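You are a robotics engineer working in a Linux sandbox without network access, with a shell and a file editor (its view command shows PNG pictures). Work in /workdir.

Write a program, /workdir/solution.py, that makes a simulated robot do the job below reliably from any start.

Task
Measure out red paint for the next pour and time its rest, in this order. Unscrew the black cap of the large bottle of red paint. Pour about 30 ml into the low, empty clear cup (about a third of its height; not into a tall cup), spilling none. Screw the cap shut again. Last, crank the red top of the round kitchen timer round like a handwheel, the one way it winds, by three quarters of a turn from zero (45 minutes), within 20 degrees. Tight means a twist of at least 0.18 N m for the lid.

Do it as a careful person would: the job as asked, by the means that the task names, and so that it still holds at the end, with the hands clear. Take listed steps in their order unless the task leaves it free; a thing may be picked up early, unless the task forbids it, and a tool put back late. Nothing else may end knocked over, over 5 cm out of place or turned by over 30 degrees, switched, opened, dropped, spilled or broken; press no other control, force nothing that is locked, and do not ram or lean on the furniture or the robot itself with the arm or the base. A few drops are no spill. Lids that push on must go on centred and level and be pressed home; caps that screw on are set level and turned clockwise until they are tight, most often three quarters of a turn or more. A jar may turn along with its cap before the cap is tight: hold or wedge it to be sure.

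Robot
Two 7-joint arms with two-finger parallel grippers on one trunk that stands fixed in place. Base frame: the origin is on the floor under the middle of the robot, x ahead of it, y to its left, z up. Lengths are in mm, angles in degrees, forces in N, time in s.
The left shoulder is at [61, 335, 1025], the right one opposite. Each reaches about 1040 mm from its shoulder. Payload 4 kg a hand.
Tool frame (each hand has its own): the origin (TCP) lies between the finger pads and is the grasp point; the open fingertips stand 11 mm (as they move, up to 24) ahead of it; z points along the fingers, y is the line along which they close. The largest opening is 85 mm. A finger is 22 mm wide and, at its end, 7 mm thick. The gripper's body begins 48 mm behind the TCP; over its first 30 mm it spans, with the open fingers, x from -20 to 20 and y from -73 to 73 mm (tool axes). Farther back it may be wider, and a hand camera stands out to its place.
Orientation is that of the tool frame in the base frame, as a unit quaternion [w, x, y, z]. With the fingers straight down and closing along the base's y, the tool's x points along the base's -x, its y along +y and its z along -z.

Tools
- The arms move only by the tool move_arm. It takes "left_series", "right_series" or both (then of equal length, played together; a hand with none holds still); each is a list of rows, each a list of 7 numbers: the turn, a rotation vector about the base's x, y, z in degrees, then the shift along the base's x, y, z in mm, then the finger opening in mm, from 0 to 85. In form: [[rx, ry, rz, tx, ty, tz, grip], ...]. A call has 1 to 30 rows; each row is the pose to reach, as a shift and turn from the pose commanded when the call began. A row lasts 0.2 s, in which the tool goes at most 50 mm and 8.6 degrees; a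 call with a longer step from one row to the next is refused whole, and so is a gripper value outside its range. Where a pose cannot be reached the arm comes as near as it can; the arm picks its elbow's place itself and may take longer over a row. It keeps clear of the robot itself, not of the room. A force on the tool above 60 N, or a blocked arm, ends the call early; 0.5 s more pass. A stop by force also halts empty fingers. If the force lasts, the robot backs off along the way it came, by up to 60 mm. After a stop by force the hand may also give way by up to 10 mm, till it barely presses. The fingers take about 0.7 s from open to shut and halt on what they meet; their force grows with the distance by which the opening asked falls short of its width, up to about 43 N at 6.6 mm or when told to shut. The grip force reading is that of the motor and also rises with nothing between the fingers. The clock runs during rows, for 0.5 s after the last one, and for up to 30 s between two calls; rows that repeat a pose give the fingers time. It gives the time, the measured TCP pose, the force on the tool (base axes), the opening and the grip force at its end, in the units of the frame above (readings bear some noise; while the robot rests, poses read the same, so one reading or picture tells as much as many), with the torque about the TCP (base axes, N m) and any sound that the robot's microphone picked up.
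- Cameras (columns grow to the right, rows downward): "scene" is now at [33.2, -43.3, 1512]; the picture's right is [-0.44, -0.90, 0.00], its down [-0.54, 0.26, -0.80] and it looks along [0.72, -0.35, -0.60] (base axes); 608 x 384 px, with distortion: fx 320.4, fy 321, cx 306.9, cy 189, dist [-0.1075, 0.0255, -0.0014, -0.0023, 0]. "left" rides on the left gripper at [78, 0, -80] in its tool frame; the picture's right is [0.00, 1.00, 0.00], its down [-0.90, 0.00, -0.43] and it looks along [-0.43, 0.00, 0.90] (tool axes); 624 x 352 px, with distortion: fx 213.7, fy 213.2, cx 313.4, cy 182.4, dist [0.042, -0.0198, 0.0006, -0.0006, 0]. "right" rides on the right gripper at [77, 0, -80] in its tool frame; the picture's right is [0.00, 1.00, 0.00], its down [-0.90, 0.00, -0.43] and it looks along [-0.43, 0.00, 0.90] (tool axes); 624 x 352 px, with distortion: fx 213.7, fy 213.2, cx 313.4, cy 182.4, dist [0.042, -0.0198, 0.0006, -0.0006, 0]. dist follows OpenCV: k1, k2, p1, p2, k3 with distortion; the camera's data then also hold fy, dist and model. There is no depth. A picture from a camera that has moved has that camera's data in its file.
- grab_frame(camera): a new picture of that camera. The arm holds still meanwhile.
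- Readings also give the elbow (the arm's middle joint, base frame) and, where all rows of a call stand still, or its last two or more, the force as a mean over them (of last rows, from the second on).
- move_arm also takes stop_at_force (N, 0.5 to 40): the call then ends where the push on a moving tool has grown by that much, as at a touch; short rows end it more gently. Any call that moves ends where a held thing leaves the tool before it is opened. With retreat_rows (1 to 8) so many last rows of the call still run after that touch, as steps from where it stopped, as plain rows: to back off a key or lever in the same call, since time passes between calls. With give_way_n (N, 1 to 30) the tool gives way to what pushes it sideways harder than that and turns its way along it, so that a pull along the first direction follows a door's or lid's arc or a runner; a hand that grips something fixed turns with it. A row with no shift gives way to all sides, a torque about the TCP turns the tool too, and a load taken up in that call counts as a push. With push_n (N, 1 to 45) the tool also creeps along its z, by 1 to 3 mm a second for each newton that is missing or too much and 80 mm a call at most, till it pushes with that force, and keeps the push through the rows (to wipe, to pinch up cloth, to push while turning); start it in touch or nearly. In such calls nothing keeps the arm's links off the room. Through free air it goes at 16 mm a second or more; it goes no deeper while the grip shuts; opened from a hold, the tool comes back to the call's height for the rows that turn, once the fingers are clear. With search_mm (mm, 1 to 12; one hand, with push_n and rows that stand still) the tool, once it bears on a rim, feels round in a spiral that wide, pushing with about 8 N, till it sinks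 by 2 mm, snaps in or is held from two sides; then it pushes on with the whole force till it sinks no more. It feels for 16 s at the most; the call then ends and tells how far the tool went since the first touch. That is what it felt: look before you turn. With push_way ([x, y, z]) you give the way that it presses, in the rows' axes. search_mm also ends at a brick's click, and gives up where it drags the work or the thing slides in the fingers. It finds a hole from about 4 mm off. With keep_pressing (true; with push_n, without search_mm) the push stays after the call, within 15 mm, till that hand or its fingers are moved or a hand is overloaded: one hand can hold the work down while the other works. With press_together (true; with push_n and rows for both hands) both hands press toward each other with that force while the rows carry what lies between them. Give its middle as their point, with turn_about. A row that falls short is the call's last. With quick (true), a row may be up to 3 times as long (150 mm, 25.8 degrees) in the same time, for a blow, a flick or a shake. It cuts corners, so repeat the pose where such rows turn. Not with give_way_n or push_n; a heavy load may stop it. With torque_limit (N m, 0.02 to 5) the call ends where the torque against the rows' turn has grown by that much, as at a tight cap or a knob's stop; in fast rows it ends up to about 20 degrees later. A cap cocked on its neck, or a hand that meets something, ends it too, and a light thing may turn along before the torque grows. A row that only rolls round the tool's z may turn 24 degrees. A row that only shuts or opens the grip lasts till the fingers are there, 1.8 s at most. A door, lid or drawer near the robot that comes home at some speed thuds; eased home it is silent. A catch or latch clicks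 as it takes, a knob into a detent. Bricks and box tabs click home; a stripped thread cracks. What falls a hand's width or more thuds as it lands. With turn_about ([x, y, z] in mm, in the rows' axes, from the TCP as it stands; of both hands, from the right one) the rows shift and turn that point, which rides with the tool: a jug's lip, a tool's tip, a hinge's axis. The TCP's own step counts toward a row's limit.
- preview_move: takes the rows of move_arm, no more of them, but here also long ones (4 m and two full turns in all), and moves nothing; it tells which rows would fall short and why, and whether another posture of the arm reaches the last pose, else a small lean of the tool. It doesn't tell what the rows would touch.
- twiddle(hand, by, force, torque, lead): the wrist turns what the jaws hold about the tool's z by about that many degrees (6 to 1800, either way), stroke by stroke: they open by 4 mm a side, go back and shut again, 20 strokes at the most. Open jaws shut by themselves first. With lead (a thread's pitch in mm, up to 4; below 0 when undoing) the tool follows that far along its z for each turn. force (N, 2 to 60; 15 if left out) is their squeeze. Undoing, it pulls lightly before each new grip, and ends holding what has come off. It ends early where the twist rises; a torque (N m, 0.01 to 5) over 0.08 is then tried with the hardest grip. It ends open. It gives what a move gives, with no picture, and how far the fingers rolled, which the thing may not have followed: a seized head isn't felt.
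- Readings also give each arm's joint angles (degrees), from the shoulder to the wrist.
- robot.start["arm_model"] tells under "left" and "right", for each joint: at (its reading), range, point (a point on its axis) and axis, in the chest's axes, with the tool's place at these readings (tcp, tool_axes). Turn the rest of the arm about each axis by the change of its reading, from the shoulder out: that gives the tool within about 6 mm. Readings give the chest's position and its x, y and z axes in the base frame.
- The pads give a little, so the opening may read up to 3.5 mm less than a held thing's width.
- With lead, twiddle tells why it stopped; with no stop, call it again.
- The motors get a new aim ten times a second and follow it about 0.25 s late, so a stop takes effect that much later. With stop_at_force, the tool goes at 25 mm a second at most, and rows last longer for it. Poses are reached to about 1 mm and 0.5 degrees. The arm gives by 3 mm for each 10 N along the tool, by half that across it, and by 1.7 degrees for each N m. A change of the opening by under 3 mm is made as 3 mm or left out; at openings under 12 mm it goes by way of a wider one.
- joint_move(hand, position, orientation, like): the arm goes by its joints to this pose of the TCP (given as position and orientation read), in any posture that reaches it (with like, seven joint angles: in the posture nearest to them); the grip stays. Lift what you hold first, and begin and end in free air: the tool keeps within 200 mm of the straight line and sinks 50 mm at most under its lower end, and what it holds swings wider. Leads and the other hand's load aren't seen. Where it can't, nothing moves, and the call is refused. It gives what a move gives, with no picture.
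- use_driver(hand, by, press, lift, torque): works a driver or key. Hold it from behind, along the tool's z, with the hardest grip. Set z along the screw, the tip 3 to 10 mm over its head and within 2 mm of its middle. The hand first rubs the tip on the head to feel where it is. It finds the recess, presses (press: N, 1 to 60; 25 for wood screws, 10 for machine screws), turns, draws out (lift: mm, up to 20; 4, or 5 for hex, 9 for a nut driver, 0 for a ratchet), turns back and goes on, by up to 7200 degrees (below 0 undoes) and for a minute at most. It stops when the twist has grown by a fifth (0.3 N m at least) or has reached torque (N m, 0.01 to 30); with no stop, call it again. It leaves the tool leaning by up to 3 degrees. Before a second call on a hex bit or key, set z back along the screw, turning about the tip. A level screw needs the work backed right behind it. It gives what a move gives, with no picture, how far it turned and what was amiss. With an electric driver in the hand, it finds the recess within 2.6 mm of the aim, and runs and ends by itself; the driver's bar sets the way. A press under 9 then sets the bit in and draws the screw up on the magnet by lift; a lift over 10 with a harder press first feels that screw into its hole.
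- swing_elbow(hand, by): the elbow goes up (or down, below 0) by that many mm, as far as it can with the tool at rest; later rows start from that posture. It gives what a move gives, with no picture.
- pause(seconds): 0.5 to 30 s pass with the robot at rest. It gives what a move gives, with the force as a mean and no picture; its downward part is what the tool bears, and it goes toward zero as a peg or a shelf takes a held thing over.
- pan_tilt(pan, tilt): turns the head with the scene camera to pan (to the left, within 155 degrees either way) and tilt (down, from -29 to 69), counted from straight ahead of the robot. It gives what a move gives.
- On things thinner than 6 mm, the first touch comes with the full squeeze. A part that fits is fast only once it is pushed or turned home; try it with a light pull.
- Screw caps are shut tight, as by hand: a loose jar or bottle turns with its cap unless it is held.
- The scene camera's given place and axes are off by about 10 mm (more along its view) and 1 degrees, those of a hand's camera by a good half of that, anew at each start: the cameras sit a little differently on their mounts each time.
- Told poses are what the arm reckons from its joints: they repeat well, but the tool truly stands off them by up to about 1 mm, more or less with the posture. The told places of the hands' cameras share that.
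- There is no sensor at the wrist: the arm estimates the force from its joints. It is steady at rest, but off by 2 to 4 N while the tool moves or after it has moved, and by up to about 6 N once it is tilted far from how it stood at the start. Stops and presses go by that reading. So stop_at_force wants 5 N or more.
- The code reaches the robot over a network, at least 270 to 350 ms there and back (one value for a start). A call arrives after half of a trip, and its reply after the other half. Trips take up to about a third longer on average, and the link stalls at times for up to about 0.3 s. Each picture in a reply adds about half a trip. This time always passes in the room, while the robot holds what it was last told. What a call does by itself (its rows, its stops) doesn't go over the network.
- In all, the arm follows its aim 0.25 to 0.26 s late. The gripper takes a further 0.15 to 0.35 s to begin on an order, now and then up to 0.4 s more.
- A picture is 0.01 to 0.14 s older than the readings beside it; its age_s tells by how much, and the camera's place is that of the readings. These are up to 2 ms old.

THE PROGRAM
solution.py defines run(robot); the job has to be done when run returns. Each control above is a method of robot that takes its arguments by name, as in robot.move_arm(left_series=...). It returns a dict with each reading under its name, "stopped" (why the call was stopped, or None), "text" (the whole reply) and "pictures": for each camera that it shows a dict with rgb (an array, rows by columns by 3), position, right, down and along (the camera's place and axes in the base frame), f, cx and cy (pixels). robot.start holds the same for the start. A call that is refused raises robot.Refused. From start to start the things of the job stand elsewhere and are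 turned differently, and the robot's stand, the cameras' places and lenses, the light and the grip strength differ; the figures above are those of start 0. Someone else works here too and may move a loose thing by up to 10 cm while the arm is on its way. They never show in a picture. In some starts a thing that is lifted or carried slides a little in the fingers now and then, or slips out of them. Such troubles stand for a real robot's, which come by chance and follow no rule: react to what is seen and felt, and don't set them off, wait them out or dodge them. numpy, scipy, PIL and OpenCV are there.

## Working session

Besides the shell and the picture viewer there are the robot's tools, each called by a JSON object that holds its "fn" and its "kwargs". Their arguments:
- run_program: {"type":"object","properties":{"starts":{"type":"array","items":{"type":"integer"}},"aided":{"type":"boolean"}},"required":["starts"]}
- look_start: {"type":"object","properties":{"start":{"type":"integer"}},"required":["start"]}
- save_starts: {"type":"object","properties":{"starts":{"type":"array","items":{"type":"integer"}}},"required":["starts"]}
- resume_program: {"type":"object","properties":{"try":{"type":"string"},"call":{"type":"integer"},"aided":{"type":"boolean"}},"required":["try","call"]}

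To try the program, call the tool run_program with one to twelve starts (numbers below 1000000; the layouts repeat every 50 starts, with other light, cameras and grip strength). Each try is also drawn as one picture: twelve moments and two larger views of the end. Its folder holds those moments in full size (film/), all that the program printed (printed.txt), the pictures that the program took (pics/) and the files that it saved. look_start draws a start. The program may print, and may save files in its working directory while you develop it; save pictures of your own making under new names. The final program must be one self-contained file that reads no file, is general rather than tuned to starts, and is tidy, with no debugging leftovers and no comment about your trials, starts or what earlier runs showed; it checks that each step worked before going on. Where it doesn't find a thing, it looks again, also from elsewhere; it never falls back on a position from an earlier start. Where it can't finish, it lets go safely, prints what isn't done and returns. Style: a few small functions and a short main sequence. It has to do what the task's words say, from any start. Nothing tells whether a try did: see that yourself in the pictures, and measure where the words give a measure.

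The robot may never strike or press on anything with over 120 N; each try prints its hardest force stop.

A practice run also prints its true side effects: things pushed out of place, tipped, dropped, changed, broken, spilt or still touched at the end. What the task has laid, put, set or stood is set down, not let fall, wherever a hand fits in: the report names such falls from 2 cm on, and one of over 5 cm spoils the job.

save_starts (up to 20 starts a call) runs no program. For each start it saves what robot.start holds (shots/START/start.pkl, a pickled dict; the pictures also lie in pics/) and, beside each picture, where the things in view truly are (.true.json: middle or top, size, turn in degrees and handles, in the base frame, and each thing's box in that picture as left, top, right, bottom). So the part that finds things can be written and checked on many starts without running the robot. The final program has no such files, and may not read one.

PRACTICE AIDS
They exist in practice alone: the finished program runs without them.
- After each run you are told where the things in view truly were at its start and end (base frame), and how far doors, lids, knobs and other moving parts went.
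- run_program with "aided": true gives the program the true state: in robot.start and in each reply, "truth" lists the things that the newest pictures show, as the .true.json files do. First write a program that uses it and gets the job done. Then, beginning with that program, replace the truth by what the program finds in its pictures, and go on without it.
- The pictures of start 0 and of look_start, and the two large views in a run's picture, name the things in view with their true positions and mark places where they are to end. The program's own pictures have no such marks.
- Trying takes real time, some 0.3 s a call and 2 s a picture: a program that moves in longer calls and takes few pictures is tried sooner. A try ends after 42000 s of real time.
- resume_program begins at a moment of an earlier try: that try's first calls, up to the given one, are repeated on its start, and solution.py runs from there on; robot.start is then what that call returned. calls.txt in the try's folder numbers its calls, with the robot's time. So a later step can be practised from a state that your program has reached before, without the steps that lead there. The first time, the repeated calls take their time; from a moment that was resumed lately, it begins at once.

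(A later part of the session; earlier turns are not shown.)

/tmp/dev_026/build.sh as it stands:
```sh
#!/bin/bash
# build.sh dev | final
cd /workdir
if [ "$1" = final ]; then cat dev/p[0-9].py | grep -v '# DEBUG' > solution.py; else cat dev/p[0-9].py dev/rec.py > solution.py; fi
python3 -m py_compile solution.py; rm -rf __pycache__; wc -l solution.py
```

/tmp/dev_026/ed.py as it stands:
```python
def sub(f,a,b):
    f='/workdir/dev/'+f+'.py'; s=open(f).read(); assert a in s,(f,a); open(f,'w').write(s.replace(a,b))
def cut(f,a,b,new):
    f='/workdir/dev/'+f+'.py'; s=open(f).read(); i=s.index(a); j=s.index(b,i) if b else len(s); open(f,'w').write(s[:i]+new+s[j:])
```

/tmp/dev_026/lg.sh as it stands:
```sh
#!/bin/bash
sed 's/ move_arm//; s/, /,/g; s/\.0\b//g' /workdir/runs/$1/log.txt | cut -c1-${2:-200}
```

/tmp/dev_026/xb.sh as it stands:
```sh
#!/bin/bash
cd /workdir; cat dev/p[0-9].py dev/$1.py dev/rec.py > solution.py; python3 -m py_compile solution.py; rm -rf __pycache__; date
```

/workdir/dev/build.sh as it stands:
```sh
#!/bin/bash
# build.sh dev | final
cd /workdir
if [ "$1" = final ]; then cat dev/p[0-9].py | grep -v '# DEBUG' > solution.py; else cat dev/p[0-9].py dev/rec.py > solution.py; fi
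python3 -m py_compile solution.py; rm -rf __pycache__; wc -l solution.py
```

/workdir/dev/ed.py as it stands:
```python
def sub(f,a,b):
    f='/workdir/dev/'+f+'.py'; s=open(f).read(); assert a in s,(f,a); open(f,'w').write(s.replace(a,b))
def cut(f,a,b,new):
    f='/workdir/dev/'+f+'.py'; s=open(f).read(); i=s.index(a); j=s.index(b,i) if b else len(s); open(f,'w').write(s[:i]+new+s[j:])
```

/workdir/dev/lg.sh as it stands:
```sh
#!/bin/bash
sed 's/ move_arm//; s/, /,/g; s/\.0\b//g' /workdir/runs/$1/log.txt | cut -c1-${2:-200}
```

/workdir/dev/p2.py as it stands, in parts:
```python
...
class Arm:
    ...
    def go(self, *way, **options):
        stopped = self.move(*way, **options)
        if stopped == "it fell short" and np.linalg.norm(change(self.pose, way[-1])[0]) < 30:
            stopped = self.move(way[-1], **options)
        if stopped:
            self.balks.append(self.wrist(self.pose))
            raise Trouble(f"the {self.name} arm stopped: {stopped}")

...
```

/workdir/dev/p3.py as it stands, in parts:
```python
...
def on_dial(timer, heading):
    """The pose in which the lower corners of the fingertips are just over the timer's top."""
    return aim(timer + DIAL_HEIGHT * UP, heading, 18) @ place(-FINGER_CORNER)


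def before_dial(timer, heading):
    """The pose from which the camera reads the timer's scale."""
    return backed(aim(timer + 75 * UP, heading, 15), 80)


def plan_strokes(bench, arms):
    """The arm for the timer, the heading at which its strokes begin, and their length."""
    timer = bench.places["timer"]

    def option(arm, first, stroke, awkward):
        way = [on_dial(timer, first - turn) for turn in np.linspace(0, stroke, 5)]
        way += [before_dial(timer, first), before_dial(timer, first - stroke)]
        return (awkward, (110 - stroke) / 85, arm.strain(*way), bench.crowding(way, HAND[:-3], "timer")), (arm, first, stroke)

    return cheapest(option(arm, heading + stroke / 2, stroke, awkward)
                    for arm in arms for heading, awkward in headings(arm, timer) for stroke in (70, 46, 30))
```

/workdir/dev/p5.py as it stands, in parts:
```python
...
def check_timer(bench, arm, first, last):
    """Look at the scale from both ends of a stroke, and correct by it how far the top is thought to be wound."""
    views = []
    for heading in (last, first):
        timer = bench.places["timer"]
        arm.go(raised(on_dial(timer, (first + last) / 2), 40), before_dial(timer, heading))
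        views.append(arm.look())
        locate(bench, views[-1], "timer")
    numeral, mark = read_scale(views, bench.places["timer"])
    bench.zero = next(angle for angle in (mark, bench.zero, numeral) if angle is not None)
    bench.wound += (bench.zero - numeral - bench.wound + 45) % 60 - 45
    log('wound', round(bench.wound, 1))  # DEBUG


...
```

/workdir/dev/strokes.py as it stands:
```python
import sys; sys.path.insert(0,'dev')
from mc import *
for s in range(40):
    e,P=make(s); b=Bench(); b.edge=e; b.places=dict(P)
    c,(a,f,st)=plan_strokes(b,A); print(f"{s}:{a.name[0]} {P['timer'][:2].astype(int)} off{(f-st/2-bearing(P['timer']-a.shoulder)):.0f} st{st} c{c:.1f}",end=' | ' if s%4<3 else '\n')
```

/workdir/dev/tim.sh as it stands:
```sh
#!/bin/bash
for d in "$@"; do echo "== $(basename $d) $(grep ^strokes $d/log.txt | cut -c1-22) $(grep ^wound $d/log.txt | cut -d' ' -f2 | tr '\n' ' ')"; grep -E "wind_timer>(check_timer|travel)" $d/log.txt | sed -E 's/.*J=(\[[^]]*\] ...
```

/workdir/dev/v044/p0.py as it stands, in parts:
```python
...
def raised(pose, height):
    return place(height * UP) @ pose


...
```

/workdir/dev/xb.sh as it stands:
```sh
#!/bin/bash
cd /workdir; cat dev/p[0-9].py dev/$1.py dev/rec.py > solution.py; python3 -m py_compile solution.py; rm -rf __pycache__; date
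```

```bash
cd /workdir; for s in 26 38; do dev/lg.sh 050_start$s 330 | grep -v truth | grep -B2 -A2 "in row [24] "; echo; done; dev/lg.sh 050_start33 330 | grep -v truth | grep -m1 -B1 -A2 "in row 30"
```

```text
#66 t=158.7 wind_timer>crank right p=[685.6,-277.9,859.5] F=[1.4,0.3,4.2] T=[-0.26,0.24,0.12] gap=32.3 J=[-46,69,-47,116,37,-37,33] 
#67 t=166 wind_timer>crank right p=[684.7,-260.5,858] F=[-3.4,0.9,37.5] T=[-0.32,-0.24,0.06] gap=33.9 J=[0,78,-56,99,-47,-112,40] 
#68 t=167.3 wind_timer>crank right p=[685.1,-257.8,858.6] F=[-0.1,-0.7,4.1] T=[0.21,0.33,0.33] gap=32.3 J=[2,77,-54,99,-49,-112,39] stopped in row 2 (right hand): the held thing left the tool; the commanded pose is now the measured one
#69 t=168.5 wind_timer>crank right p=[687.2,-258,865.7] F=[-1.1,-0.2,1.1] T=[0.01,0.18,0.16] gap=32.3 J=[3,75,-52,99,-52,-109,38] 
#70 t=170.5 wind_timer>crank right p=[686.9,-258.1,900.8] F=[-1.7,-0.5,1.8] T=[0.19,0.23,0.19] gap=85.1 J=[5,67,-48,100,-59,-104,37] 

#79 t=190.6 wind_timer>crank right p=[619.3,-362.6,859.3] F=[-2,-0.6,2] T=[-0.37,0.21,-0.46] gap=32.4 J=[-57,90,-72,65,6,72,102] 
#80 t=197.5 wind_timer>crank right p=[610.5,-360,858.2] F=[4.2,-1.2,35.2] T=[0.37,-0.04,-0.06] gap=29.5 J=[-72,90,-72,96,3,33,99] 
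#81 t=199.1 wind_timer>crank right p=[614.6,-360.1,868.1] F=[0,-0.5,-1.2] T=[-0.18,0.14,-0.15] gap=32 J=[-71,86,-72,96,3,33,96] stopped in row 4 (right hand): the held thing left the tool; the commanded pose is now the measured one
#82 t=200.3 wind_timer>crank right p=[615.6,-360.3,872.6] F=[0.2,0.3,-0.4] T=[-0.28,0.24,-0.23] gap=32 J=[-71,86,-72,96,3,33,96] 
#83 t=202.1 wind_timer>crank right p=[615.5,-359.8,908.1] F=[-0.1,0.3,0.2] T=[-0.4,0.11,-0.39] gap=85.3 J=[-72,82,-74,96,1,34,93] 

#25 t=64.3 wind_timer>crank left p=[615.3,-209.9,859.5] F=[1.6,-0.4,2.1] T=[-0.04,0.31,-0.08] gap=31.6 J=[61,64,-1,80,-69,-55,35] 
#26 t=71.7 wind_timer>crank left p=[628,-194,857.3] F=[-0.4,-2.1,2.7] T=[0.03,-0.03,-0.11] gap=31.6 J=[20,67,-7,80,70,-55,-29] stops so far: 1 / stopped in row 30 (left hand): the arm was blocked (hand on something outside); the commanded pose is now the measured one
#27 t=72.7 wind_timer>crank left p=[629.1,-195.6,863.7] F=[0.9,-1,-0.2] T=[-0.09,-0.05,-0.19] gap=31.6 J=[20,66,-7,80,71,-54,-30] stops so far: 1
#28 t=73.7 wind_timer>crank left p=[629.9,-196.6,868] F=[1.2,-1.1,-0.6] T=[-0.16,0.01,-0.12] gap=31.6 J=[20,66,-7,80,71,-54,-30] stops so far: 1
```

```bash
cd /workdir/dev && python3 - <<'E'
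from ed import *
sub('p5','''        arm.go(raised(on_dial(timer, (first + last) / 2), 40), before_dial(timer, heading))
''','''        arm.go(raised(on_dial(timer, (first + last) / 2), 40))
        arm.robot.swing_elbow(hand=arm.name, by=300)
        arm.go(before_dial(timer, heading))
''')
E
sed -i 's/NR>=3 && NR<=7 || NR>=12 && NR<=13/NR>=6 \&\& NR%3==0/' tim.sh; ./xb.sh x2
```

```text
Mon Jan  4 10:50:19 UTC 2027
```

{"fn": "run_program", "kwargs": {"starts": [83,87,56,68,76,88,61,85], "aided": true}}

```text
start 83: the program ran to its end; ended at 215 s after 96 calls; force stops 0; side effects: none; picture: runs/051_start83/film.png
truly, at the start (base frame, mm): large paint bottle middle [830.0, 286.0, 854.0], turned 40.0 degrees; clean paint cup middle [836.0, -125.0, 802.0], turned 153.0 degrees; dial middle [632.0, -212.0, 828.0], turned to 0.0 degrees (shut 0.0, open 355.0); lid middle [830.0, 286.0, 921.0], turned 40.0 degrees; kitchen timer middle [632.0, -212.0, 797.0], turned -175.0 degrees
truly, at the end (base frame, mm): large paint bottle middle [830.0, 286.0, 854.0], turned 40.0 degrees; clean paint cup middle [836.0, -125.0, 802.0], turned 153.0 degrees; dial middle [632.0, -213.0, 828.0], turned to 272.0 degrees (shut 0.0, open 355.0); kitchen timer middle [632.0, -213.0, 797.0], turned -175.0 degrees; lid middle [830.0, 286.0, 921.0], turned 40.0 degrees
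truly, parts that move: dial turns from 0 (shut) to 355 (open) degrees: 0 at the start, 0 to 274.8 on the way, 272 at the end

start 87: the program ran to its end; ended at 228 s after 96 calls; force stops 0; side effects: none; picture: runs/051_start87/film.png
truly, at the start (base frame, mm): large paint bottle middle [749.0, 248.0, 854.0], turned 117.0 degrees; clean paint cup middle [928.0, -208.0, 802.0], turned 40.0 degrees; dial middle [746.0, -191.0, 828.0], turned to 0.0 degrees (shut 0.0, open 355.0); kitchen timer middle [746.0, -191.0, 797.0], turned -2.0 degrees
truly, at the end (base frame, mm): large paint bottle middle [749.0, 248.0, 854.0], turned 117.0 degrees; clean paint cup middle [928.0, -208.0, 802.0], turned 40.0 degrees; dial middle [745.0, -191.0, 828.0], turned to 271.0 degrees (shut 0.0, open 355.0); lid middle [749.0, 248.0, 921.0], turned 117.0 degrees; kitchen timer middle [745.0, -191.0, 797.0], turned -3.0 degrees
truly, parts that move: dial turns from 0 (shut) to 355 (open) degrees: 0 at the start, 0 to 274.4 on the way, 271 at the end

start 56: the program ran to its end; ended at 222 s after 96 calls; force stops 0; side effects: none; picture: runs/051_start56/film.png
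truly, at the start (base frame, mm): large paint bottle middle [809.0, 36.0, 854.0], turned -171.0 degrees; clean paint cup middle [800.0, -67.0, 802.0], turned -53.0 degrees; dial middle [665.0, -268.0, 828.0], turned to 0.0 degrees (shut 0.0, open 355.0); kitchen timer middle [665.0, -268.0, 797.0], turned -134.0 degrees; lid middle [809.0, 36.0, 921.0], turned -171.0 degrees
truly, at the end (base frame, mm): large paint bottle middle [809.0, 36.0, 854.0], turned -171.0 degrees; clean paint cup middle [800.0, -67.0, 802.0], turned -53.0 degrees; dial middle [665.0, -269.0, 828.0], turned to 272.8 degrees (shut 0.0, open 355.0); kitchen timer middle [665.0, -269.0, 797.0], turned -135.0 degrees
truly, parts that move: dial turns from 0 (shut) to 355 (open) degrees: 0 at the start, 0 to 276 on the way, 272.8 at the end

start 68: the program ran to its end; ended at 247 s after 110 calls; force stops 0; side effects: none; picture: runs/051_start68/film.png
truly, at the start (base frame, mm): large paint bottle middle [675.0, 293.0, 854.0], turned -156.0 degrees; clean paint cup middle [870.0, -200.0, 802.0], turned 5.0 degrees; dial middle [689.0, 26.0, 828.0], turned to 0.0 degrees (shut 0.0, open 355.0); lid middle [675.0, 293.0, 921.0], turned -156.0 degrees; kitchen timer middle [689.0, 26.0, 797.0], turned -98.0 degrees
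truly, at the end (base frame, mm): large paint bottle middle [675.0, 293.0, 854.0], turned -156.0 degrees; clean paint cup middle [870.0, -200.0, 802.0], turned 5.0 degrees; dial middle [688.0, 25.0, 828.0], turned to 269.6 degrees (shut 0.0, open 355.0); lid middle [675.0, 293.0, 921.0], turned -156.0 degrees; lid middle [936.0, 419.0, 850.0], turned -70.0 degrees
truly, parts that move: dial turns from 0 (shut) to 355 (open) degrees: 0 at the start, 0 to 272.1 on the way, 269.6 at the end

start 76: the program ran to its end; ended at 241 s after 110 calls; force stops 0; side effects: none; picture: runs/051_start76/film.png
truly, at the start (base frame, mm): large paint bottle middle [633.0, -23.0, 854.0], turned 80.0 degrees; clean paint cup middle [832.0, 92.0, 802.0], turned 17.0 degrees; dial middle [699.0, -269.0, 828.0], turned to 0.0 degrees (shut 0.0, open 355.0); lid middle [633.0, -23.0, 921.0], turned 80.0 degrees; kitchen timer middle [699.0, -269.0, 797.0], turned 2.0 degrees
truly, at the end (base frame, mm): large paint bottle middle [633.0, -23.0, 854.0], turned 80.0 degrees; clean paint cup middle [832.0, 92.0, 802.0], turned 17.0 degrees; dial middle [700.0, -269.0, 828.0], turned to 272.9 degrees (shut 0.0, open 355.0); kitchen timer middle [700.0, -269.0, 797.0], turned 1.0 degrees; lid middle [633.0, -23.0, 921.0], turned 80.0 degrees
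truly, parts that move: dial turns from 0 (shut) to 355 (open) degrees: 0 at the start, 0 to 275.4 on the way, 272.9 at the end

start 88: the program ran to its end; ended at 253 s after 122 calls; force stops 0; side effects: none; picture: runs/051_start88/film.png
truly, at the start (base frame, mm): large paint bottle middle [764.0, -52.0, 854.0], turned 122.0 degrees; clean paint cup middle [613.0, -158.0, 802.0], turned 14.0 degrees; dial middle [623.0, -345.0, 828.0], turned to 0.0 degrees (shut 0.0, open 355.0); lid middle [764.0, -52.0, 921.0], turned 122.0 degrees; kitchen timer middle [623.0, -345.0, 797.0], turned 162.0 degrees
truly, at the end (base frame, mm): large paint bottle middle [764.0, -52.0, 854.0], turned 122.0 degrees; clean paint cup middle [613.0, -158.0, 802.0], turned 14.0 degrees; dial middle [623.0, -345.0, 828.0], turned to 274.4 degrees (shut 0.0, open 355.0); kitchen timer middle [623.0, -345.0, 797.0], turned 161.0 degrees
truly, parts that move: dial turns from 0 (shut) to 355 (open) degrees: 0 at the start, 0 to 277.3 on the way, 274.4 at the end

start 61: the program ran to its end; ended at 247 s after 122 calls; force stops 0; side effects: none; picture: runs/051_start61/film.png
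truly, at the start (base frame, mm): large paint bottle middle [793.0, 133.0, 854.0], turned -14.0 degrees; clean paint cup middle [882.0, -133.0, 802.0], turned 108.0 degrees; dial middle [809.0, 50.0, 828.0], turned to 0.0 degrees (shut 0.0, open 355.0)
truly, at the end (base frame, mm): large paint bottle middle [793.0, 133.0, 854.0], turned -14.0 degrees; clean paint cup middle [882.0, -133.0, 802.0], turned 108.0 degrees; dial middle [813.0, 53.0, 828.0], turned to 267.3 degrees (shut 0.0, open 355.0); lid middle [793.0, 133.0, 921.0], turned -14.0 degrees
truly, parts that move: dial turns from 0 (shut) to 355 (open) degrees: 0 at the start, 0 to 270.1 on the way, 267.3 at the end

start 85: the program ran to its end; ended at 227 s after 96 calls; force stops 0; side effects: none; picture: runs/051_start85/film.png
truly, at the start (base frame, mm): large paint bottle middle [823.0, 337.0, 854.0], turned -35.0 degrees; clean paint cup middle [890.0, 157.0, 802.0], turned -173.0 degrees; dial middle [920.0, -208.0, 828.0], turned to 0.0 degrees (shut 0.0, open 355.0)
truly, at the end (base frame, mm): large paint bottle middle [823.0, 337.0, 854.0], turned -35.0 degrees; clean paint cup middle [890.0, 157.0, 802.0], turned -173.0 degrees; dial middle [920.0, -204.0, 828.0], turned to 268.4 degrees (shut 0.0, open 355.0); lid middle [823.0, 337.0, 921.0], turned -35.0 degrees
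truly, parts that move: dial turns from 0 (shut) to 355 (open) degrees: 0 at the start, 0 to 271.2 on the way, 268.4 at the end
```

```bash
cd /workdir; dev/tim.sh $(ls -d runs/* | tail -8)
```

```text
== 051_start56 strokes left -9.928469 -0.4 65.4 127.2 188.0 252.7 274.3 
[16,67,-14,74,82,-49,-38] [78,67,24,76,-86,-42,35] [23,66,0,74,74,-58,-40] [99,98,92,77,-59,20,-41] [26,66,7,74,71,-61,-42] [99,98,93,77,-63,20,-37] [24,66,3,74,72,-60,-40] [79,67,25,76,-87,-42,36] [23,66,1,74,73,-58,-40] [99,97,91,77,-58,19,-41] [26,66,6,74,70,-61,-41] [99,99,93,77,-61,21,-40] 30,30,30,30,30,0
== 051_start61 strokes right 70.20401 0.0 44.8 90.2 132.2 175.1 219.1 263.1 274.1 
[42,59,21,102,-2,-53,-17] [4,69,4,64,83,-66,-49] [37,58,12,102,-4,-54,-9] [4,70,3,64,84,-66,-49] [37,58,12,102,-4,-54,-9] [5,69,5,64,83,-66,-49] [38,58,13,102,-4,-53,-11] [5,70,5,63,83,-66,-50] [37,58,13,102,-3,-53,-10] [4,69,4,64,83,-66,-49] [37,58,12,102,-4,-53,-9] [4,69,3,63,84,-65,-50] [37,58,12,101,-4,-53,-8] [4,70,3,63,84,-65,-49] [42,59,20,102,-3,-52,-17] [9,70,15,63,76,-71,-51] 30,30,30,30,30,30,30,0
== 051_start68 strokes right 64.88257 0.6 60.1 117.6 184.2 243.3 271.2 
[57,58,0,102,-68,-66,19] [-6,59,-12,100,74,-58,-18] [55,58,-2,102,-68,-67,20] [-6,59,-12,101,74,-58,-18] [55,58,-2,102,-67,-68,20] [2,58,0,101,70,-67,-21] [54,58,-4,102,-67,-69,21] [-1,58,-4,101,72,-64,-20] [58,57,1,102,-69,-65,19] [-4,58,-8,101,73,-61,-19] [54,58,-4,102,-67,-69,20] [-2,58,-5,101,72,-62,-19] 2,0
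== 051_start76 strokes right 31.05351 0.0 68.3 133.3 198.6 262.3 272.1 
[32,58,-13,104,-80,-82,21] [-42,59,-26,125,53,-57,14] [29,59,-18,103,-78,-86,22] [-37,56,-19,125,54,-62,10] [38,57,-4,104,-84,-75,20] [-38,57,-21,125,53,-61,11] [31,58,-14,104,-79,-82,20] [-43,59,-28,124,53,-55,15] [38,58,-5,104,-83,-76,20] [-38,57,-21,125,54,-60,11] [37,57,-6,103,-84,-76,21] [-39,58,-22,125,53,-60,12] 5,0
== 051_start83 strokes left -8.891852 0.3 63.3 128.3 189.4 249.6 273.2 
[8,63,-18,88,79,-50,-26] [72,61,8,90,-72,-56,26] [20,61,2,88,70,-63,-30] [84,64,28,90,-80,-42,22] [22,61,5,88,69,-65,-31] [75,61,13,90,-74,-53,25] [22,61,4,88,70,-65,-31] [74,61,11,90,-74,-54,26] [22,61,5,88,69,-66,-31] [75,61,12,90,-74,-54,25] [20,61,1,88,71,-62,-30] [82,63,26,90,-80,-44,23] 30,30,30,30,30,0
== 051_start85 strokes right 43.63050 0.0 63.8 124.2 189.0 253.5 274.0 
[32,67,5,71,-76,-53,40] [-23,70,-20,69,89,-44,-42] [28,67,-2,71,-72,-58,42] [-40,103,-99,68,64,25,44] [26,67,-5,71,-70,-58,42] [-40,102,-96,68,59,23,46] [30,67,2,71,-75,-55,42] [-22,69,-20,70,88,-44,-40] [28,67,-2,71,-73,-57,42] [-29,73,-35,69,100,-35,-42] [30,67,1,71,-74,-56,42] [-23,70,-22,69,89,-44,-40] 30,30,30,30,30,0
== 051_start87 strokes left -2.609199 0.0 67.4 130.7 196.2 260.8 273.5 
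[9,68,-13,71,82,-49,-40] [71,68,25,74,-88,-40,37] [16,66,1,72,74,-57,-42] [68,67,19,74,-84,-44,37] [15,66,-1,72,75,-56,-42] [90,97,91,75,-57,20,-42] [20,67,8,72,70,-62,-44] [90,96,90,75,-54,19,-44] [14,67,-3,72,76,-56,-42] [91,99,94,75,-62,21,-40] [13,67,-5,72,78,-54,-41] [91,100,95,75,-64,22,-39] 30,30,30,30,30,0
== 051_start88 strokes right 82.23131 0.0 33.8 81.4 127.3 169.8 206.7 251.4 270.7 
[-27,56,22,125,-104,92,174] [-33,72,10,58,-67,106,139] [-30,56,18,124,-103,89,175] [-35,72,6,57,-64,105,138] [-29,56,18,125,-104,89,176] [-34,72,7,58,-65,105,139] [-31,55,16,124,-103,87,175] [-36,72,2,57,-61,103,137] [-30,55,18,124,-104,89,175] [-34,72,7,57,-64,105,138] [-30,55,18,124,-103,88,176] [-34,72,6,57,-64,105,138] [-30,55,17,125,-104,88,175] [-35,72,6,58,-64,104,138] [-28,56,20,124,-104,91,175] [-34,72,8,57,-65,106,138] 0
```

```bash
cd /workdir/dev && python3 - <<'E'
from ed import *
sub('p5','''        arm.go(raised(on_dial(timer, (first + last) / 2), 40))
        arm.robot.swing_elbow(hand=arm.name, by=300)
        arm.go(before_dial(timer, heading))
''','''        arm.go(raised(on_dial(timer, (first + last) / 2), 40), before_dial(timer, heading))
''')
sub('p3','for stroke in (70, 46, 30)','for stroke in (52, 42, 30)')
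sub('p3','(110 - stroke) / 85','(80 - stroke) / 55')
E
sed -i 's/NR>=6 && NR%3==0/NR>=4 \&\& NR<=5 || NR>=12 \&\& NR<=17/' tim.sh; cd ..; python3 dev/strokes.py; dev/xb.sh x2
```

```text
0:r [ 700 -502] off0 st52 c0.1 | 1:r [ 796 -336] off0 st52 c0.1 | 2:r [ 874 -216] off0 st52 c0.1 | 3:r [ 780 -439] off0 st52 c0.1
4:r [ 851 -211] off-0 st52 c0.1 | 5:r [ 802 -258] off0 st52 c0.1 | 6:l [ 665 -268] off0 st52 c0.1 | 7:r [ 812 -353] off0 st52 c0.1
8:r [ 785 -389] off-0 st52 c0.1 | 9:r [ 681 -504] off0 st52 c0.2 | 10:l [ 810 -117] off0 st52 c0.1 | 11:r [809  50] off30 st42 c0.4
12:r [ 824 -157] off0 st52 c0.1 | 13:r [862 -23] off0 st52 c0.1 | 14:l [ 675 -106] off0 st52 c0.1 | 15:r [ 713 -407] off-0 st52 c0.1
16:r [ 884 -232] off0 st52 c0.1 | 17:r [ 892 -174] off-0 st52 c0.1 | 18:r [689  26] off0 st52 c0.1 | 19:r [ 882 -308] off0 st52 c0.1
20:r [ 680 -417] off0 st52 c0.3 | 21:r [ 879 -320] off-0 st52 c0.1 | 22:r [ 884 -164] off0 st52 c0.1 | 23:r [ 778 -370] off0 st52 c0.1
24:r [ 697 -354] off0 st52 c0.2 | 25:l [ 694 -228] off0 st52 c0.1 | 26:r [ 699 -269] off0 st52 c0.2 | 27:r [ 749 -437] off0 st52 c0.1
28:r [ 720 -463] off0 st52 c0.1 | 29:r [ 706 -442] off-0 st52 c0.1 | 30:l [702 -89] off0 st52 c0.1 | 31:r [ 776 -121] off0 st52 c0.1
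32:r [ 904 -328] off-0 st52 c0.1 | 33:l [ 632 -212] off0 st52 c0.1 | 34:r [ 878 -128] off0 st52 c0.1 | 35:r [ 920 -208] off-0 st52 c0.1
36:l [ 718 -176] off0 st52 c0.1 | 37:l [ 746 -191] off0 st52 c0.1 | 38:r [ 623 -345] off-60 st52 c0.4 | 39:r [ 734 -419] off-0 st52 c0.1
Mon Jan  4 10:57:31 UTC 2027
```

{"fn": "run_program", "kwargs": {"starts": [83,87,56,68,88,85], "aided": true}}

```text
start 83: the program ran to its end; ended at 198 s after 81 calls; force stops 0; side effects: none; picture: runs/052_start83/film.png
truly, at the start (base frame, mm): large paint bottle middle [830.0, 286.0, 854.0], turned 40.0 degrees; clean paint cup middle [836.0, -125.0, 802.0], turned 153.0 degrees; dial middle [632.0, -212.0, 828.0], turned to 0.0 degrees (shut 0.0, open 355.0); lid middle [830.0, 286.0, 921.0], turned 40.0 degrees; kitchen timer middle [632.0, -212.0, 797.0], turned -175.0 degrees
truly, at the end (base frame, mm): large paint bottle middle [830.0, 286.0, 854.0], turned 40.0 degrees; clean paint cup middle [836.0, -125.0, 802.0], turned 153.0 degrees; dial middle [632.0, -213.0, 828.0], turned to 270.9 degrees (shut 0.0, open 355.0); kitchen timer middle [632.0, -213.0, 797.0], turned -176.0 degrees; lid middle [830.0, 286.0, 921.0], turned 40.0 degrees
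truly, parts that move: dial turns from 0 (shut) to 355 (open) degrees: 0 at the start, 0 to 273.3 on the way, 270.9 at the end

start 87: the program ran to its end; ended at 205 s after 81 calls; force stops 0; side effects: none; picture: runs/052_start87/film.png
truly, at the start (base frame, mm): large paint bottle middle [749.0, 248.0, 854.0], turned 117.0 degrees; clean paint cup middle [928.0, -208.0, 802.0], turned 40.0 degrees; dial middle [746.0, -191.0, 828.0], turned to 0.0 degrees (shut 0.0, open 355.0); kitchen timer middle [746.0, -191.0, 797.0], turned -2.0 degrees
truly, at the end (base frame, mm): large paint bottle middle [749.0, 248.0, 854.0], turned 117.0 degrees; clean paint cup middle [928.0, -208.0, 802.0], turned 40.0 degrees; dial middle [746.0, -192.0, 828.0], turned to 273.6 degrees (shut 0.0, open 355.0); lid middle [749.0, 248.0, 921.0], turned 117.0 degrees; kitchen timer middle [746.0, -192.0, 797.0], turned -1.0 degrees
truly, parts that move: dial turns from 0 (shut) to 355 (open) degrees: 0 at the start, 0 to 276.2 on the way, 273.6 at the end

start 56: the program ran to its end; ended at 199 s after 81 calls; force stops 0; side effects: none; picture: runs/052_start56/film.png
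truly, at the start (base frame, mm): large paint bottle middle [809.0, 36.0, 854.0], turned -171.0 degrees; clean paint cup middle [800.0, -67.0, 802.0], turned -53.0 degrees; dial middle [665.0, -268.0, 828.0], turned to 0.0 degrees (shut 0.0, open 355.0); kitchen timer middle [665.0, -268.0, 797.0], turned -134.0 degrees; lid middle [809.0, 36.0, 921.0], turned -171.0 degrees
truly, at the end (base frame, mm): large paint bottle middle [809.0, 36.0, 854.0], turned -171.0 degrees; clean paint cup middle [800.0, -67.0, 802.0], turned -53.0 degrees; dial middle [665.0, -268.0, 828.0], turned to 275.0 degrees (shut 0.0, open 355.0); kitchen timer middle [665.0, -268.0, 797.0], turned -135.0 degrees
truly, parts that move: dial turns from 0 (shut) to 355 (open) degrees: 0 at the start, 0 to 277.3 on the way, 275 at the end

start 68: the program ran to its end; ended at 225 s after 95 calls; force stops 0; side effects: none; picture: runs/052_start68/film.png
truly, at the start (base frame, mm): large paint bottle middle [675.0, 293.0, 854.0], turned -156.0 degrees; clean paint cup middle [870.0, -200.0, 802.0], turned 5.0 degrees; dial middle [689.0, 26.0, 828.0], turned to 0.0 degrees (shut 0.0, open 355.0); lid middle [675.0, 293.0, 921.0], turned -156.0 degrees; kitchen timer middle [689.0, 26.0, 797.0], turned -98.0 degrees
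truly, at the end (base frame, mm): large paint bottle middle [675.0, 293.0, 854.0], turned -156.0 degrees; clean paint cup middle [870.0, -200.0, 802.0], turned 5.0 degrees; dial middle [689.0, 26.0, 828.0], turned to 273.2 degrees (shut 0.0, open 355.0); lid middle [675.0, 293.0, 921.0], turned -156.0 degrees; lid middle [936.0, 419.0, 850.0], turned -70.0 degrees
truly, parts that move: dial turns from 0 (shut) to 355 (open) degrees: 0 at the start, 0 to 274.8 on the way, 273.2 at the end

start 88: the program ran to its end; ended at 192 s after 81 calls; force stops 0; side effects: none; picture: runs/052_start88/film.png
truly, at the start (base frame, mm): large paint bottle middle [764.0, -52.0, 854.0], turned 122.0 degrees; clean paint cup middle [613.0, -158.0, 802.0], turned 14.0 degrees; dial middle [623.0, -345.0, 828.0], turned to 0.0 degrees (shut 0.0, open 355.0); lid middle [764.0, -52.0, 921.0], turned 122.0 degrees; kitchen timer middle [623.0, -345.0, 797.0], turned 162.0 degrees
truly, at the end (base frame, mm): large paint bottle middle [764.0, -52.0, 854.0], turned 122.0 degrees; clean paint cup middle [613.0, -158.0, 802.0], turned 14.0 degrees; dial middle [622.0, -345.0, 828.0], turned to 273.1 degrees (shut 0.0, open 355.0); kitchen timer middle [622.0, -345.0, 797.0], turned 161.0 degrees
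truly, parts that move: dial turns from 0 (shut) to 355 (open) degrees: 0 at the start, 0 to 275.4 on the way, 273.1 at the end

start 85: the program ran to its end; ended at 196 s after 81 calls; force stops 0; side effects: none; picture: runs/052_start85/film.png
truly, at the start (base frame, mm): large paint bottle middle [823.0, 337.0, 854.0], turned -35.0 degrees; clean paint cup middle [890.0, 157.0, 802.0], turned -173.0 degrees; dial middle [920.0, -208.0, 828.0], turned to 0.0 degrees (shut 0.0, open 355.0)
truly, at the end (base frame, mm): large paint bottle middle [823.0, 337.0, 854.0], turned -35.0 degrees; clean paint cup middle [890.0, 157.0, 802.0], turned -173.0 degrees; dial middle [922.0, -209.0, 828.0], turned to 272.0 degrees (shut 0.0, open 355.0); lid middle [823.0, 337.0, 921.0], turned -35.0 degrees
truly, parts that move: dial turns from 0 (shut) to 355 (open) degrees: 0 at the start, 0 to 273.9 on the way, 272 at the end
```

```bash
cd /workdir; dev/tim.sh $(ls -d runs/* | tail -6)
```

```text
== 052_start56 strokes left -18.92846 0.1 49.4 101.1 146.7 195.9 241.5 276.6 
[17,64,-16,85,61,-44,-20] [61,62,-1,86,-54,-54,27] [52,70,46,87,39,-78,-52] [96,83,69,88,-25,-9,-54] [53,72,49,87,38,-80,-54] [96,82,69,88,-24,-9,-55] [53,72,49,87,37,-80,-54] [96,83,70,88,-24,-9,-56] 30,30,30,30,30,30,0
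== 052_start68 strokes right 55.88257 -0.4 45.6 93.9 142.3 191.4 239.2 273.0 
[41,58,-16,112,-48,-77,18] [-21,66,-41,110,52,-39,16] [18,73,-54,110,-35,-100,44] [-31,79,-62,110,33,-23,49] [19,73,-53,111,-35,-100,43] [-32,80,-62,110,33,-23,49] [19,73,-52,110,-35,-100,43] [-32,80,-63,109,33,-23,49] 5,0
== 052_start83 strokes left -17.89185 1.3 47.1 93.3 142.9 192.5 240.6 271.5 
[-5,72,-49,98,54,-27,14] [55,59,-12,99,-50,-68,24] [53,70,49,100,38,-89,-47] [100,79,65,101,-30,-18,-48] [53,70,50,100,37,-89,-48] [100,79,66,101,-29,-17,-49] [53,69,50,100,38,-89,-47] [100,79,65,101,-29,-17,-48] 30,30,30,0
== 052_start85 strokes right 34.46696 0.0 47.2 94.2 142.3 191.8 241.2 269.2 
[30,63,8,82,-58,-47,25] [-18,65,-14,81,63,-44,-24] [1,75,-48,81,-36,-76,55] [-40,88,-72,80,25,-4,58] [1,74,-46,81,-36,-76,54] [-40,88,-72,80,25,-5,58] [2,73,-44,81,-38,-75,53] [-40,88,-72,80,24,-4,59] 30,30,30,30,30,30,0
== 052_start87 strokes left -11.47706 0.0 49.3 98.8 147.2 195.0 245.0 274.3 
[10,64,-16,83,62,-44,-22] [55,62,2,84,-56,-52,27] [44,71,46,84,39,-77,-53] [88,84,70,85,-25,-7,-55] [45,72,48,84,38,-78,-55] [88,83,70,86,-25,-8,-55] [44,71,46,84,39,-77,-54] [88,83,69,86,-25,-8,-54] 30,30,30,30,30,30,0
== 052_start88 strokes right 85.23131 0.0 41.6 89.5 136.6 188.1 237.6 268.9 
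[-86,88,-70,126,27,-8,72] [-56,92,-75,51,7,88,103] [-87,91,-72,126,3,-8,97] [-57,91,-74,52,5,87,104] [-87,91,-72,126,2,-8,98] [-56,91,-73,50,5,89,104] [-87,91,-72,126,3,-7,96] [-56,91,-72,50,4,89,104] 0
```

```bash
cd /workdir/dev && python3 - <<'E'
from ed import *
sub('p3','for stroke in (52, 42, 30)','for stroke in (48, 40, 30)')
sub('p3','(80 - stroke) / 55','(72 - stroke) / 46')
sub('p5','bench.wound + 45) % 60 - 45','bench.wound + 51) % 60 - 51')
E
cd ..; python3 dev/mc.py 120; dev/build.sh dev
```

```text
3 (3) edge 0.05 662 l work [ 698. -260.] d50 cap [751. -20.] d90 {'grip': 7, 'depth': -20}
5 (5) edge -0.07 688 l work [ 730. -220.] d28 cap [ 825. -420.] d110 {'depth': 0}
8 (8) edge 0.08 678 r work [724. 240.] d28 cap [816. 380.] d110 {'depth': 0}
18 (18) edge -0.08 632 r work [675. 293.] d68 cap [763. 460.] d170 {'r2': -6}
23 (23) edge 0.12 676 l work [ 715. -260.] d70 cap [776. -80.] d110 {'depth': 0}
28 (28) edge 0.04 596 l work [ 695. -240.] d110 cap [762. -80.] d170 {'cap': 7}
29 (29) edge 0.10 646 l work [ 710. -260.] d90 cap [722.  60.] d70 {'depth': -40}
34 (34) edge 0.10 636 l work [ 686. -200.] d70 cap [744. -20.] d110 {'depth': 0}
40 (0) edge 0.06 661 l work [ 699. -220.] d50 cap [767. -60.] d110 {'depth': 0}
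45 (5) edge 0.02 644 l work [ 690. -220.] d50 cap [754. -20.] d110 {'depth': 0}
55 (15) edge 0.08 679 l work [ 708. -260.] d50 cap [782. -80.] d110 {'depth': 0}
58 (18) edge -0.05 680 r work [735. 266.] d68 cap [810. 420.] d150 {'r2': -4}
59 (19) edge 0.02 674 l work [ 708. -200.] d38 cap [783. -40.] d110 {'depth': 0}
63 (23) edge 0.01 691 l work [ 725. -260.] d38 cap [ 795. -460.] d110 {'depth': 0}
65 (25) edge -0.11 643 r work [705. 260.] d90 cap [765. 440.] d170 {'gripS': 1.09}
74 (34) edge 0.09 643 l work [ 694. -200.] d70 cap [751. -20.] d110 {'depth': 0}
85 (5) edge -0.11 638 l work [ 694. -160.] d38 cap [724.  40.] d90 {'depth': -20}
89 (9) edge 0.02 669 l work [ 714. -260.] d50 cap [ 777. -100.] d110 {'depth': 0}
91 (11) edge -0.05 683 l work [ 734. -260.] d38 cap [ 815. -420.] d110 {'depth': 0}
94 (14) edge -0.06 670 l work [ 725. -260.] d38 cap [ 825. -400.] d130 {'r2': 7}
95 (15) edge 0.01 683 l work [ 719. -260.] d38 cap [773. -60.] d90 {'depth': -20}
98 (18) edge 0.11 677 r work [730. 240.] d28 cap [827. 380.] d110 {'depth': 0, 'r2': -13}
101 (21) edge 0.11 627 l work [ 691. -240.] d90 cap [730. -60.] d110 {'depth': 0, 'r2': 0}
105 (25) edge 0.03 691 r work [728. 260.] d28 cap [815. 420.] d110 {'depth': 0}
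106 (26) edge 0.12 594 l work [ 686. -160.] d110 cap [689.  40.] d90 {'depth': -20}
107 (27) edge 0.04 639 l work [ 699. -260.] d70 cap [ 804. -140.] d170 {'r2': 6}
109 (29) edge 0.01 676 l work [ 723. -260.] d50 cap [ 785. -100.] d110 {'depth': 0}
112 (32) edge -0.09 676 l work [ 728. -260.] d28 cap [ 825. -420.] d110 {'depth': 0}
1116 solution.py
```

{"fn": "run_program", "kwargs": {"starts": [31,34,35,37,87,33,80,88,86,114], "aided": true}}

```text
start 31: the program ran to its end; ended at 485 s after 224 calls; force stops 0; side effects: none; picture: runs/053_start31/film.png
truly, at the start (base frame, mm): large paint bottle middle [713.0, 29.0, 854.0], turned -160.0 degrees; clean paint cup middle [630.0, 188.0, 802.0], turned 66.0 degrees; dial middle [776.0, -121.0, 828.0], turned to 0.0 degrees (shut 0.0, open 355.0); lid middle [713.0, 29.0, 921.0], turned -160.0 degrees
truly, at the end (base frame, mm): large paint bottle middle [715.0, 29.0, 854.0], turned -151.0 degrees; clean paint cup middle [630.0, 188.0, 802.0], turned 66.0 degrees; dial middle [776.0, -122.0, 828.0], turned to 272.3 degrees (shut 0.0, open 355.0); lid middle [899.0, 485.0, 850.0], turned -69.0 degrees; lid middle [900.0, 550.0, 850.0], turned -109.0 degrees; small paint bottle middle [899.0, 485.0, 820.0], turned -69.0 degrees; lid middle [715.0, 29.0, 921.0], turned -102.0 degrees
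truly, parts that move: dial turns from 0 (shut) to 355 (open) degrees: 0 at the start, 0 to 274 on the way, 272.3 at the end; kitchen scale tare button slides from 0 (shut) to 2 (open) mm: -0 at the start, -0 to -0 on the way, -0 at the end
The cup holds about 23 ml.

start 34: the program ran to its end; ended at 528 s after 248 calls; force stops 0; side effects: none; picture: runs/053_start34/film.png
truly, at the start (base frame, mm): large paint bottle middle [718.0, 47.0, 854.0], turned 154.0 degrees; clean paint cup middle [673.0, -333.0, 802.0], turned 58.0 degrees; dial middle [878.0, -128.0, 828.0], turned to 0.0 degrees (shut 0.0, open 355.0); lid middle [718.0, 47.0, 921.0], turned 154.0 degrees
truly, at the end (base frame, mm): large paint bottle middle [720.0, 45.0, 854.0], turned 131.0 degrees; clean paint cup middle [673.0, -333.0, 802.0], turned 58.0 degrees; dial middle [880.0, -129.0, 828.0], turned to 268.3 degrees (shut 0.0, open 355.0); lid middle [720.0, 45.0, 921.0], turned 162.0 degrees
truly, parts that move: dial turns from 0 (shut) to 355 (open) degrees: 0 at the start, 0 to 269.9 on the way, 268.3 at the end
The cup holds about 26 ml.

start 35: the program ran to its end; ended at 500 s after 233 calls; force stops 0; side effects: none; picture: runs/053_start35/film.png
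truly, at the start (base frame, mm): large paint bottle middle [823.0, 337.0, 854.0], turned -35.0 degrees; clean paint cup middle [890.0, 157.0, 802.0], turned -173.0 degrees; dial middle [920.0, -208.0, 828.0], turned to 0.0 degrees (shut 0.0, open 355.0); lid middle [823.0, 337.0, 921.0], turned -35.0 degrees
truly, at the end (base frame, mm): large paint bottle middle [826.0, 337.0, 854.0], turned -45.0 degrees; clean paint cup middle [890.0, 157.0, 802.0], turned -173.0 degrees; dial middle [922.0, -211.0, 828.0], turned to 275.6 degrees (shut 0.0, open 355.0); lid middle [826.0, 337.0, 921.0], turned 12.0 degrees
truly, parts that move: dial turns from 0 (shut) to 355 (open) degrees: 0 at the start, 0 to 277.3 on the way, 275.6 at the end; kitchen scale tare button slides from 0 (shut) to 2 (open) mm: -0 at the start, -0 to -0 on the way, -0 at the end
The cup holds about 32 ml.

start 37: the program ran to its end; ended at 528 s after 238 calls; force stops 0; side effects: none; picture: runs/053_start37/film.png
truly, at the start (base frame, mm): large paint bottle middle [749.0, 248.0, 854.0], turned 117.0 degrees; clean paint cup middle [928.0, -208.0, 802.0], turned 40.0 degrees; dial middle [746.0, -191.0, 828.0], turned to 0.0 degrees (shut 0.0, open 355.0)
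truly, at the end (base frame, mm): large paint bottle middle [750.0, 248.0, 854.0], turned 114.0 degrees; clean paint cup middle [928.0, -208.0, 802.0], turned 40.0 degrees; dial middle [747.0, -193.0, 828.0], turned to 279.6 degrees (shut 0.0, open 355.0); lid middle [750.0, 248.0, 921.0], turned 170.0 degrees; kitchen timer middle [747.0, -193.0, 797.0], turned -1.0 degrees
truly, parts that move: dial turns from 0 (shut) to 355 (open) degrees: 0 at the start, 0 to 282.1 on the way, 279.6 at the end
The cup holds about 28 ml.

start 87: the program ran to its end; ended at 501 s after 220 calls; force stops 0; side effects: none; picture: runs/053_start87/film.png
truly, at the start (base frame, mm): large paint bottle middle [749.0, 248.0, 854.0], turned 117.0 degrees; clean paint cup middle [928.0, -208.0, 802.0], turned 40.0 degrees; dial middle [746.0, -191.0, 828.0], turned to 0.0 degrees (shut 0.0, open 355.0); kitchen timer middle [746.0, -191.0, 797.0], turned -2.0 degrees
truly, at the end (base frame, mm): large paint bottle middle [750.0, 250.0, 854.0], turned 115.0 degrees; clean paint cup middle [928.0, -208.0, 802.0], turned 40.0 degrees; dial middle [747.0, -192.0, 828.0], turned to 271.2 degrees (shut 0.0, open 355.0); lid middle [750.0, 250.0, 921.0], turned 173.0 degrees; kitchen timer middle [747.0, -192.0, 797.0], turned -1.0 degrees
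truly, parts that move: dial turns from 0 (shut) to 355 (open) degrees: 0 at the start, 0 to 273.7 on the way, 271.2 at the end
The cup holds about 31 ml.

start 33: the program ran to its end; ended at 801 s after 365 calls; force stops 0; side effects: none; picture: runs/053_start33/film.png
truly, at the start (base frame, mm): large paint bottle middle [830.0, 286.0, 854.0], turned 40.0 degrees; clean paint cup middle [836.0, -125.0, 802.0], turned 153.0 degrees; dial middle [632.0, -212.0, 828.0], turned to 0.0 degrees (shut 0.0, open 355.0); kitchen timer middle [632.0, -212.0, 797.0], turned -175.0 degrees; lid middle [830.0, 286.0, 921.0], turned 40.0 degrees
truly, at the end (base frame, mm): large paint bottle middle [829.0, 286.0, 854.0], turned 54.0 degrees; clean paint cup middle [836.0, -125.0, 802.0], turned 153.0 degrees; dial middle [632.0, -213.0, 828.0], turned to 274.1 degrees (shut 0.0, open 355.0); kitchen timer middle [632.0, -213.0, 797.0], turned -176.0 degrees; lid middle [829.0, 286.0, 921.0], turned -159.0 degrees
truly, parts that move: dial turns from 0 (shut) to 355 (open) degrees: 0 at the start, 0 to 276.5 on the way, 274.1 at the end
Trying to unscrew the cap: the right hand lost what it held.
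The cup holds about 31 ml.
Trying to screw the cap shut: the cap does not go over the neck.
Trying to screw the cap shut: the cap lay upside down.

start 80: the program ran to its end; ended at 528 s after 232 calls; force stops 0; side effects: none; picture: runs/053_start80/film.png
truly, at the start (base frame, mm): large paint bottle middle [730.0, 195.0, 854.0], turned -172.0 degrees; clean paint cup middle [805.0, -162.0, 802.0], turned 130.0 degrees; dial middle [702.0, -90.0, 828.0], turned to 0.0 degrees (shut 0.0, open 355.0); lid middle [730.0, 195.0, 921.0], turned -172.0 degrees; kitchen timer middle [702.0, -90.0, 797.0], turned -46.0 degrees
truly, at the end (base frame, mm): large paint bottle middle [730.0, 196.0, 854.0], turned -178.0 degrees; clean paint cup middle [795.0, -168.0, 802.0], turned 137.0 degrees; dial middle [704.0, -91.0, 828.0], turned to 269.2 degrees (shut 0.0, open 355.0); lid middle [730.0, 196.0, 921.0], turned -127.0 degrees; kitchen timer middle [704.0, -91.0, 797.0], turned -47.0 degrees
truly, parts that move: dial turns from 0 (shut) to 355 (open) degrees: 0 at the start, 0 to 271.5 on the way, 269.2 at the end
The cup holds about 28 ml.

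start 88: the program ran to its end; ended at 516 s after 243 calls; force stops 0; side effects: none; picture: runs/053_start88/film.png
truly, at the start (base frame, mm): large paint bottle middle [764.0, -52.0, 854.0], turned 122.0 degrees; clean paint cup middle [613.0, -158.0, 802.0], turned 14.0 degrees; dial middle [623.0, -345.0, 828.0], turned to 0.0 degrees (shut 0.0, open 355.0); lid middle [764.0, -52.0, 921.0], turned 122.0 degrees; kitchen timer middle [623.0, -345.0, 797.0], turned 162.0 degrees
truly, at the end (base frame, mm): large paint bottle middle [761.0, -51.0, 854.0], turned 113.0 degrees; clean paint cup middle [613.0, -158.0, 802.0], turned 14.0 degrees; dial middle [622.0, -345.0, 828.0], turned to 280.6 degrees (shut 0.0, open 355.0); kitchen timer middle [622.0, -345.0, 797.0], turned 161.0 degrees
truly, parts that move: dial turns from 0 (shut) to 355 (open) degrees: 0 at the start, 0 to 282.9 on the way, 280.6 at the end
The cup holds about 28 ml.

start 86: the program ran to its end; ended at 490 s after 229 calls; force stops 0; side effects: none; picture: runs/053_start86/film.png
truly, at the start (base frame, mm): large paint bottle middle [689.0, 182.0, 854.0], turned -120.0 degrees; clean paint cup middle [761.0, -24.0, 802.0], turned -121.0 degrees; dial middle [718.0, -176.0, 828.0], turned to 0.0 degrees (shut 0.0, open 355.0); lid middle [689.0, 182.0, 921.0], turned -120.0 degrees; kitchen timer middle [718.0, -176.0, 797.0], turned 6.0 degrees
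truly, at the end (base frame, mm): large paint bottle middle [689.0, 182.0, 854.0], turned -125.0 degrees; clean paint cup middle [761.0, -24.0, 802.0], turned -121.0 degrees; dial middle [719.0, -177.0, 828.0], turned to 272.3 degrees (shut 0.0, open 355.0); lid middle [689.0, 182.0, 921.0], turned -76.0 degrees; kitchen timer middle [719.0, -177.0, 797.0], turned 7.0 degrees; lid middle [923.0, 387.0, 850.0], turned -72.0 degrees; lid middle [927.0, 452.0, 850.0], turned -112.0 degrees
truly, parts that move: dial turns from 0 (shut) to 355 (open) degrees: 0 at the start, 0 to 274.6 on the way, 272.3 at the end
The cup holds about 32 ml.

start 114: the program ran to its end; ended at 512 s after 224 calls; force stops 0; side effects: none; picture: runs/053_start114/film.png
truly, at the start (base frame, mm): large paint bottle middle [728.0, 216.0, 854.0], turned -20.0 degrees; clean paint cup middle [867.0, 35.0, 802.0], turned -62.0 degrees; dial middle [675.0, -106.0, 828.0], turned to 0.0 degrees (shut 0.0, open 355.0); lid middle [728.0, 216.0, 921.0], turned -20.0 degrees; kitchen timer middle [675.0, -106.0, 797.0], turned 75.0 degrees
truly, at the end (base frame, mm): large paint bottle middle [729.0, 216.0, 854.0], turned 25.0 degrees; clean paint cup middle [867.0, 35.0, 802.0], turned -62.0 degrees; dial middle [676.0, -107.0, 828.0], turned to 270.2 degrees (shut 0.0, open 355.0); lid middle [729.0, 216.0, 921.0], turned 67.0 degrees; kitchen timer middle [676.0, -107.0, 797.0], turned 74.0 degrees
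truly, parts that move: dial turns from 0 (shut) to 355 (open) degrees: 0 at the start, 0 to 272.8 on the way, 270.2 at the end
The cup holds about 30 ml.
```

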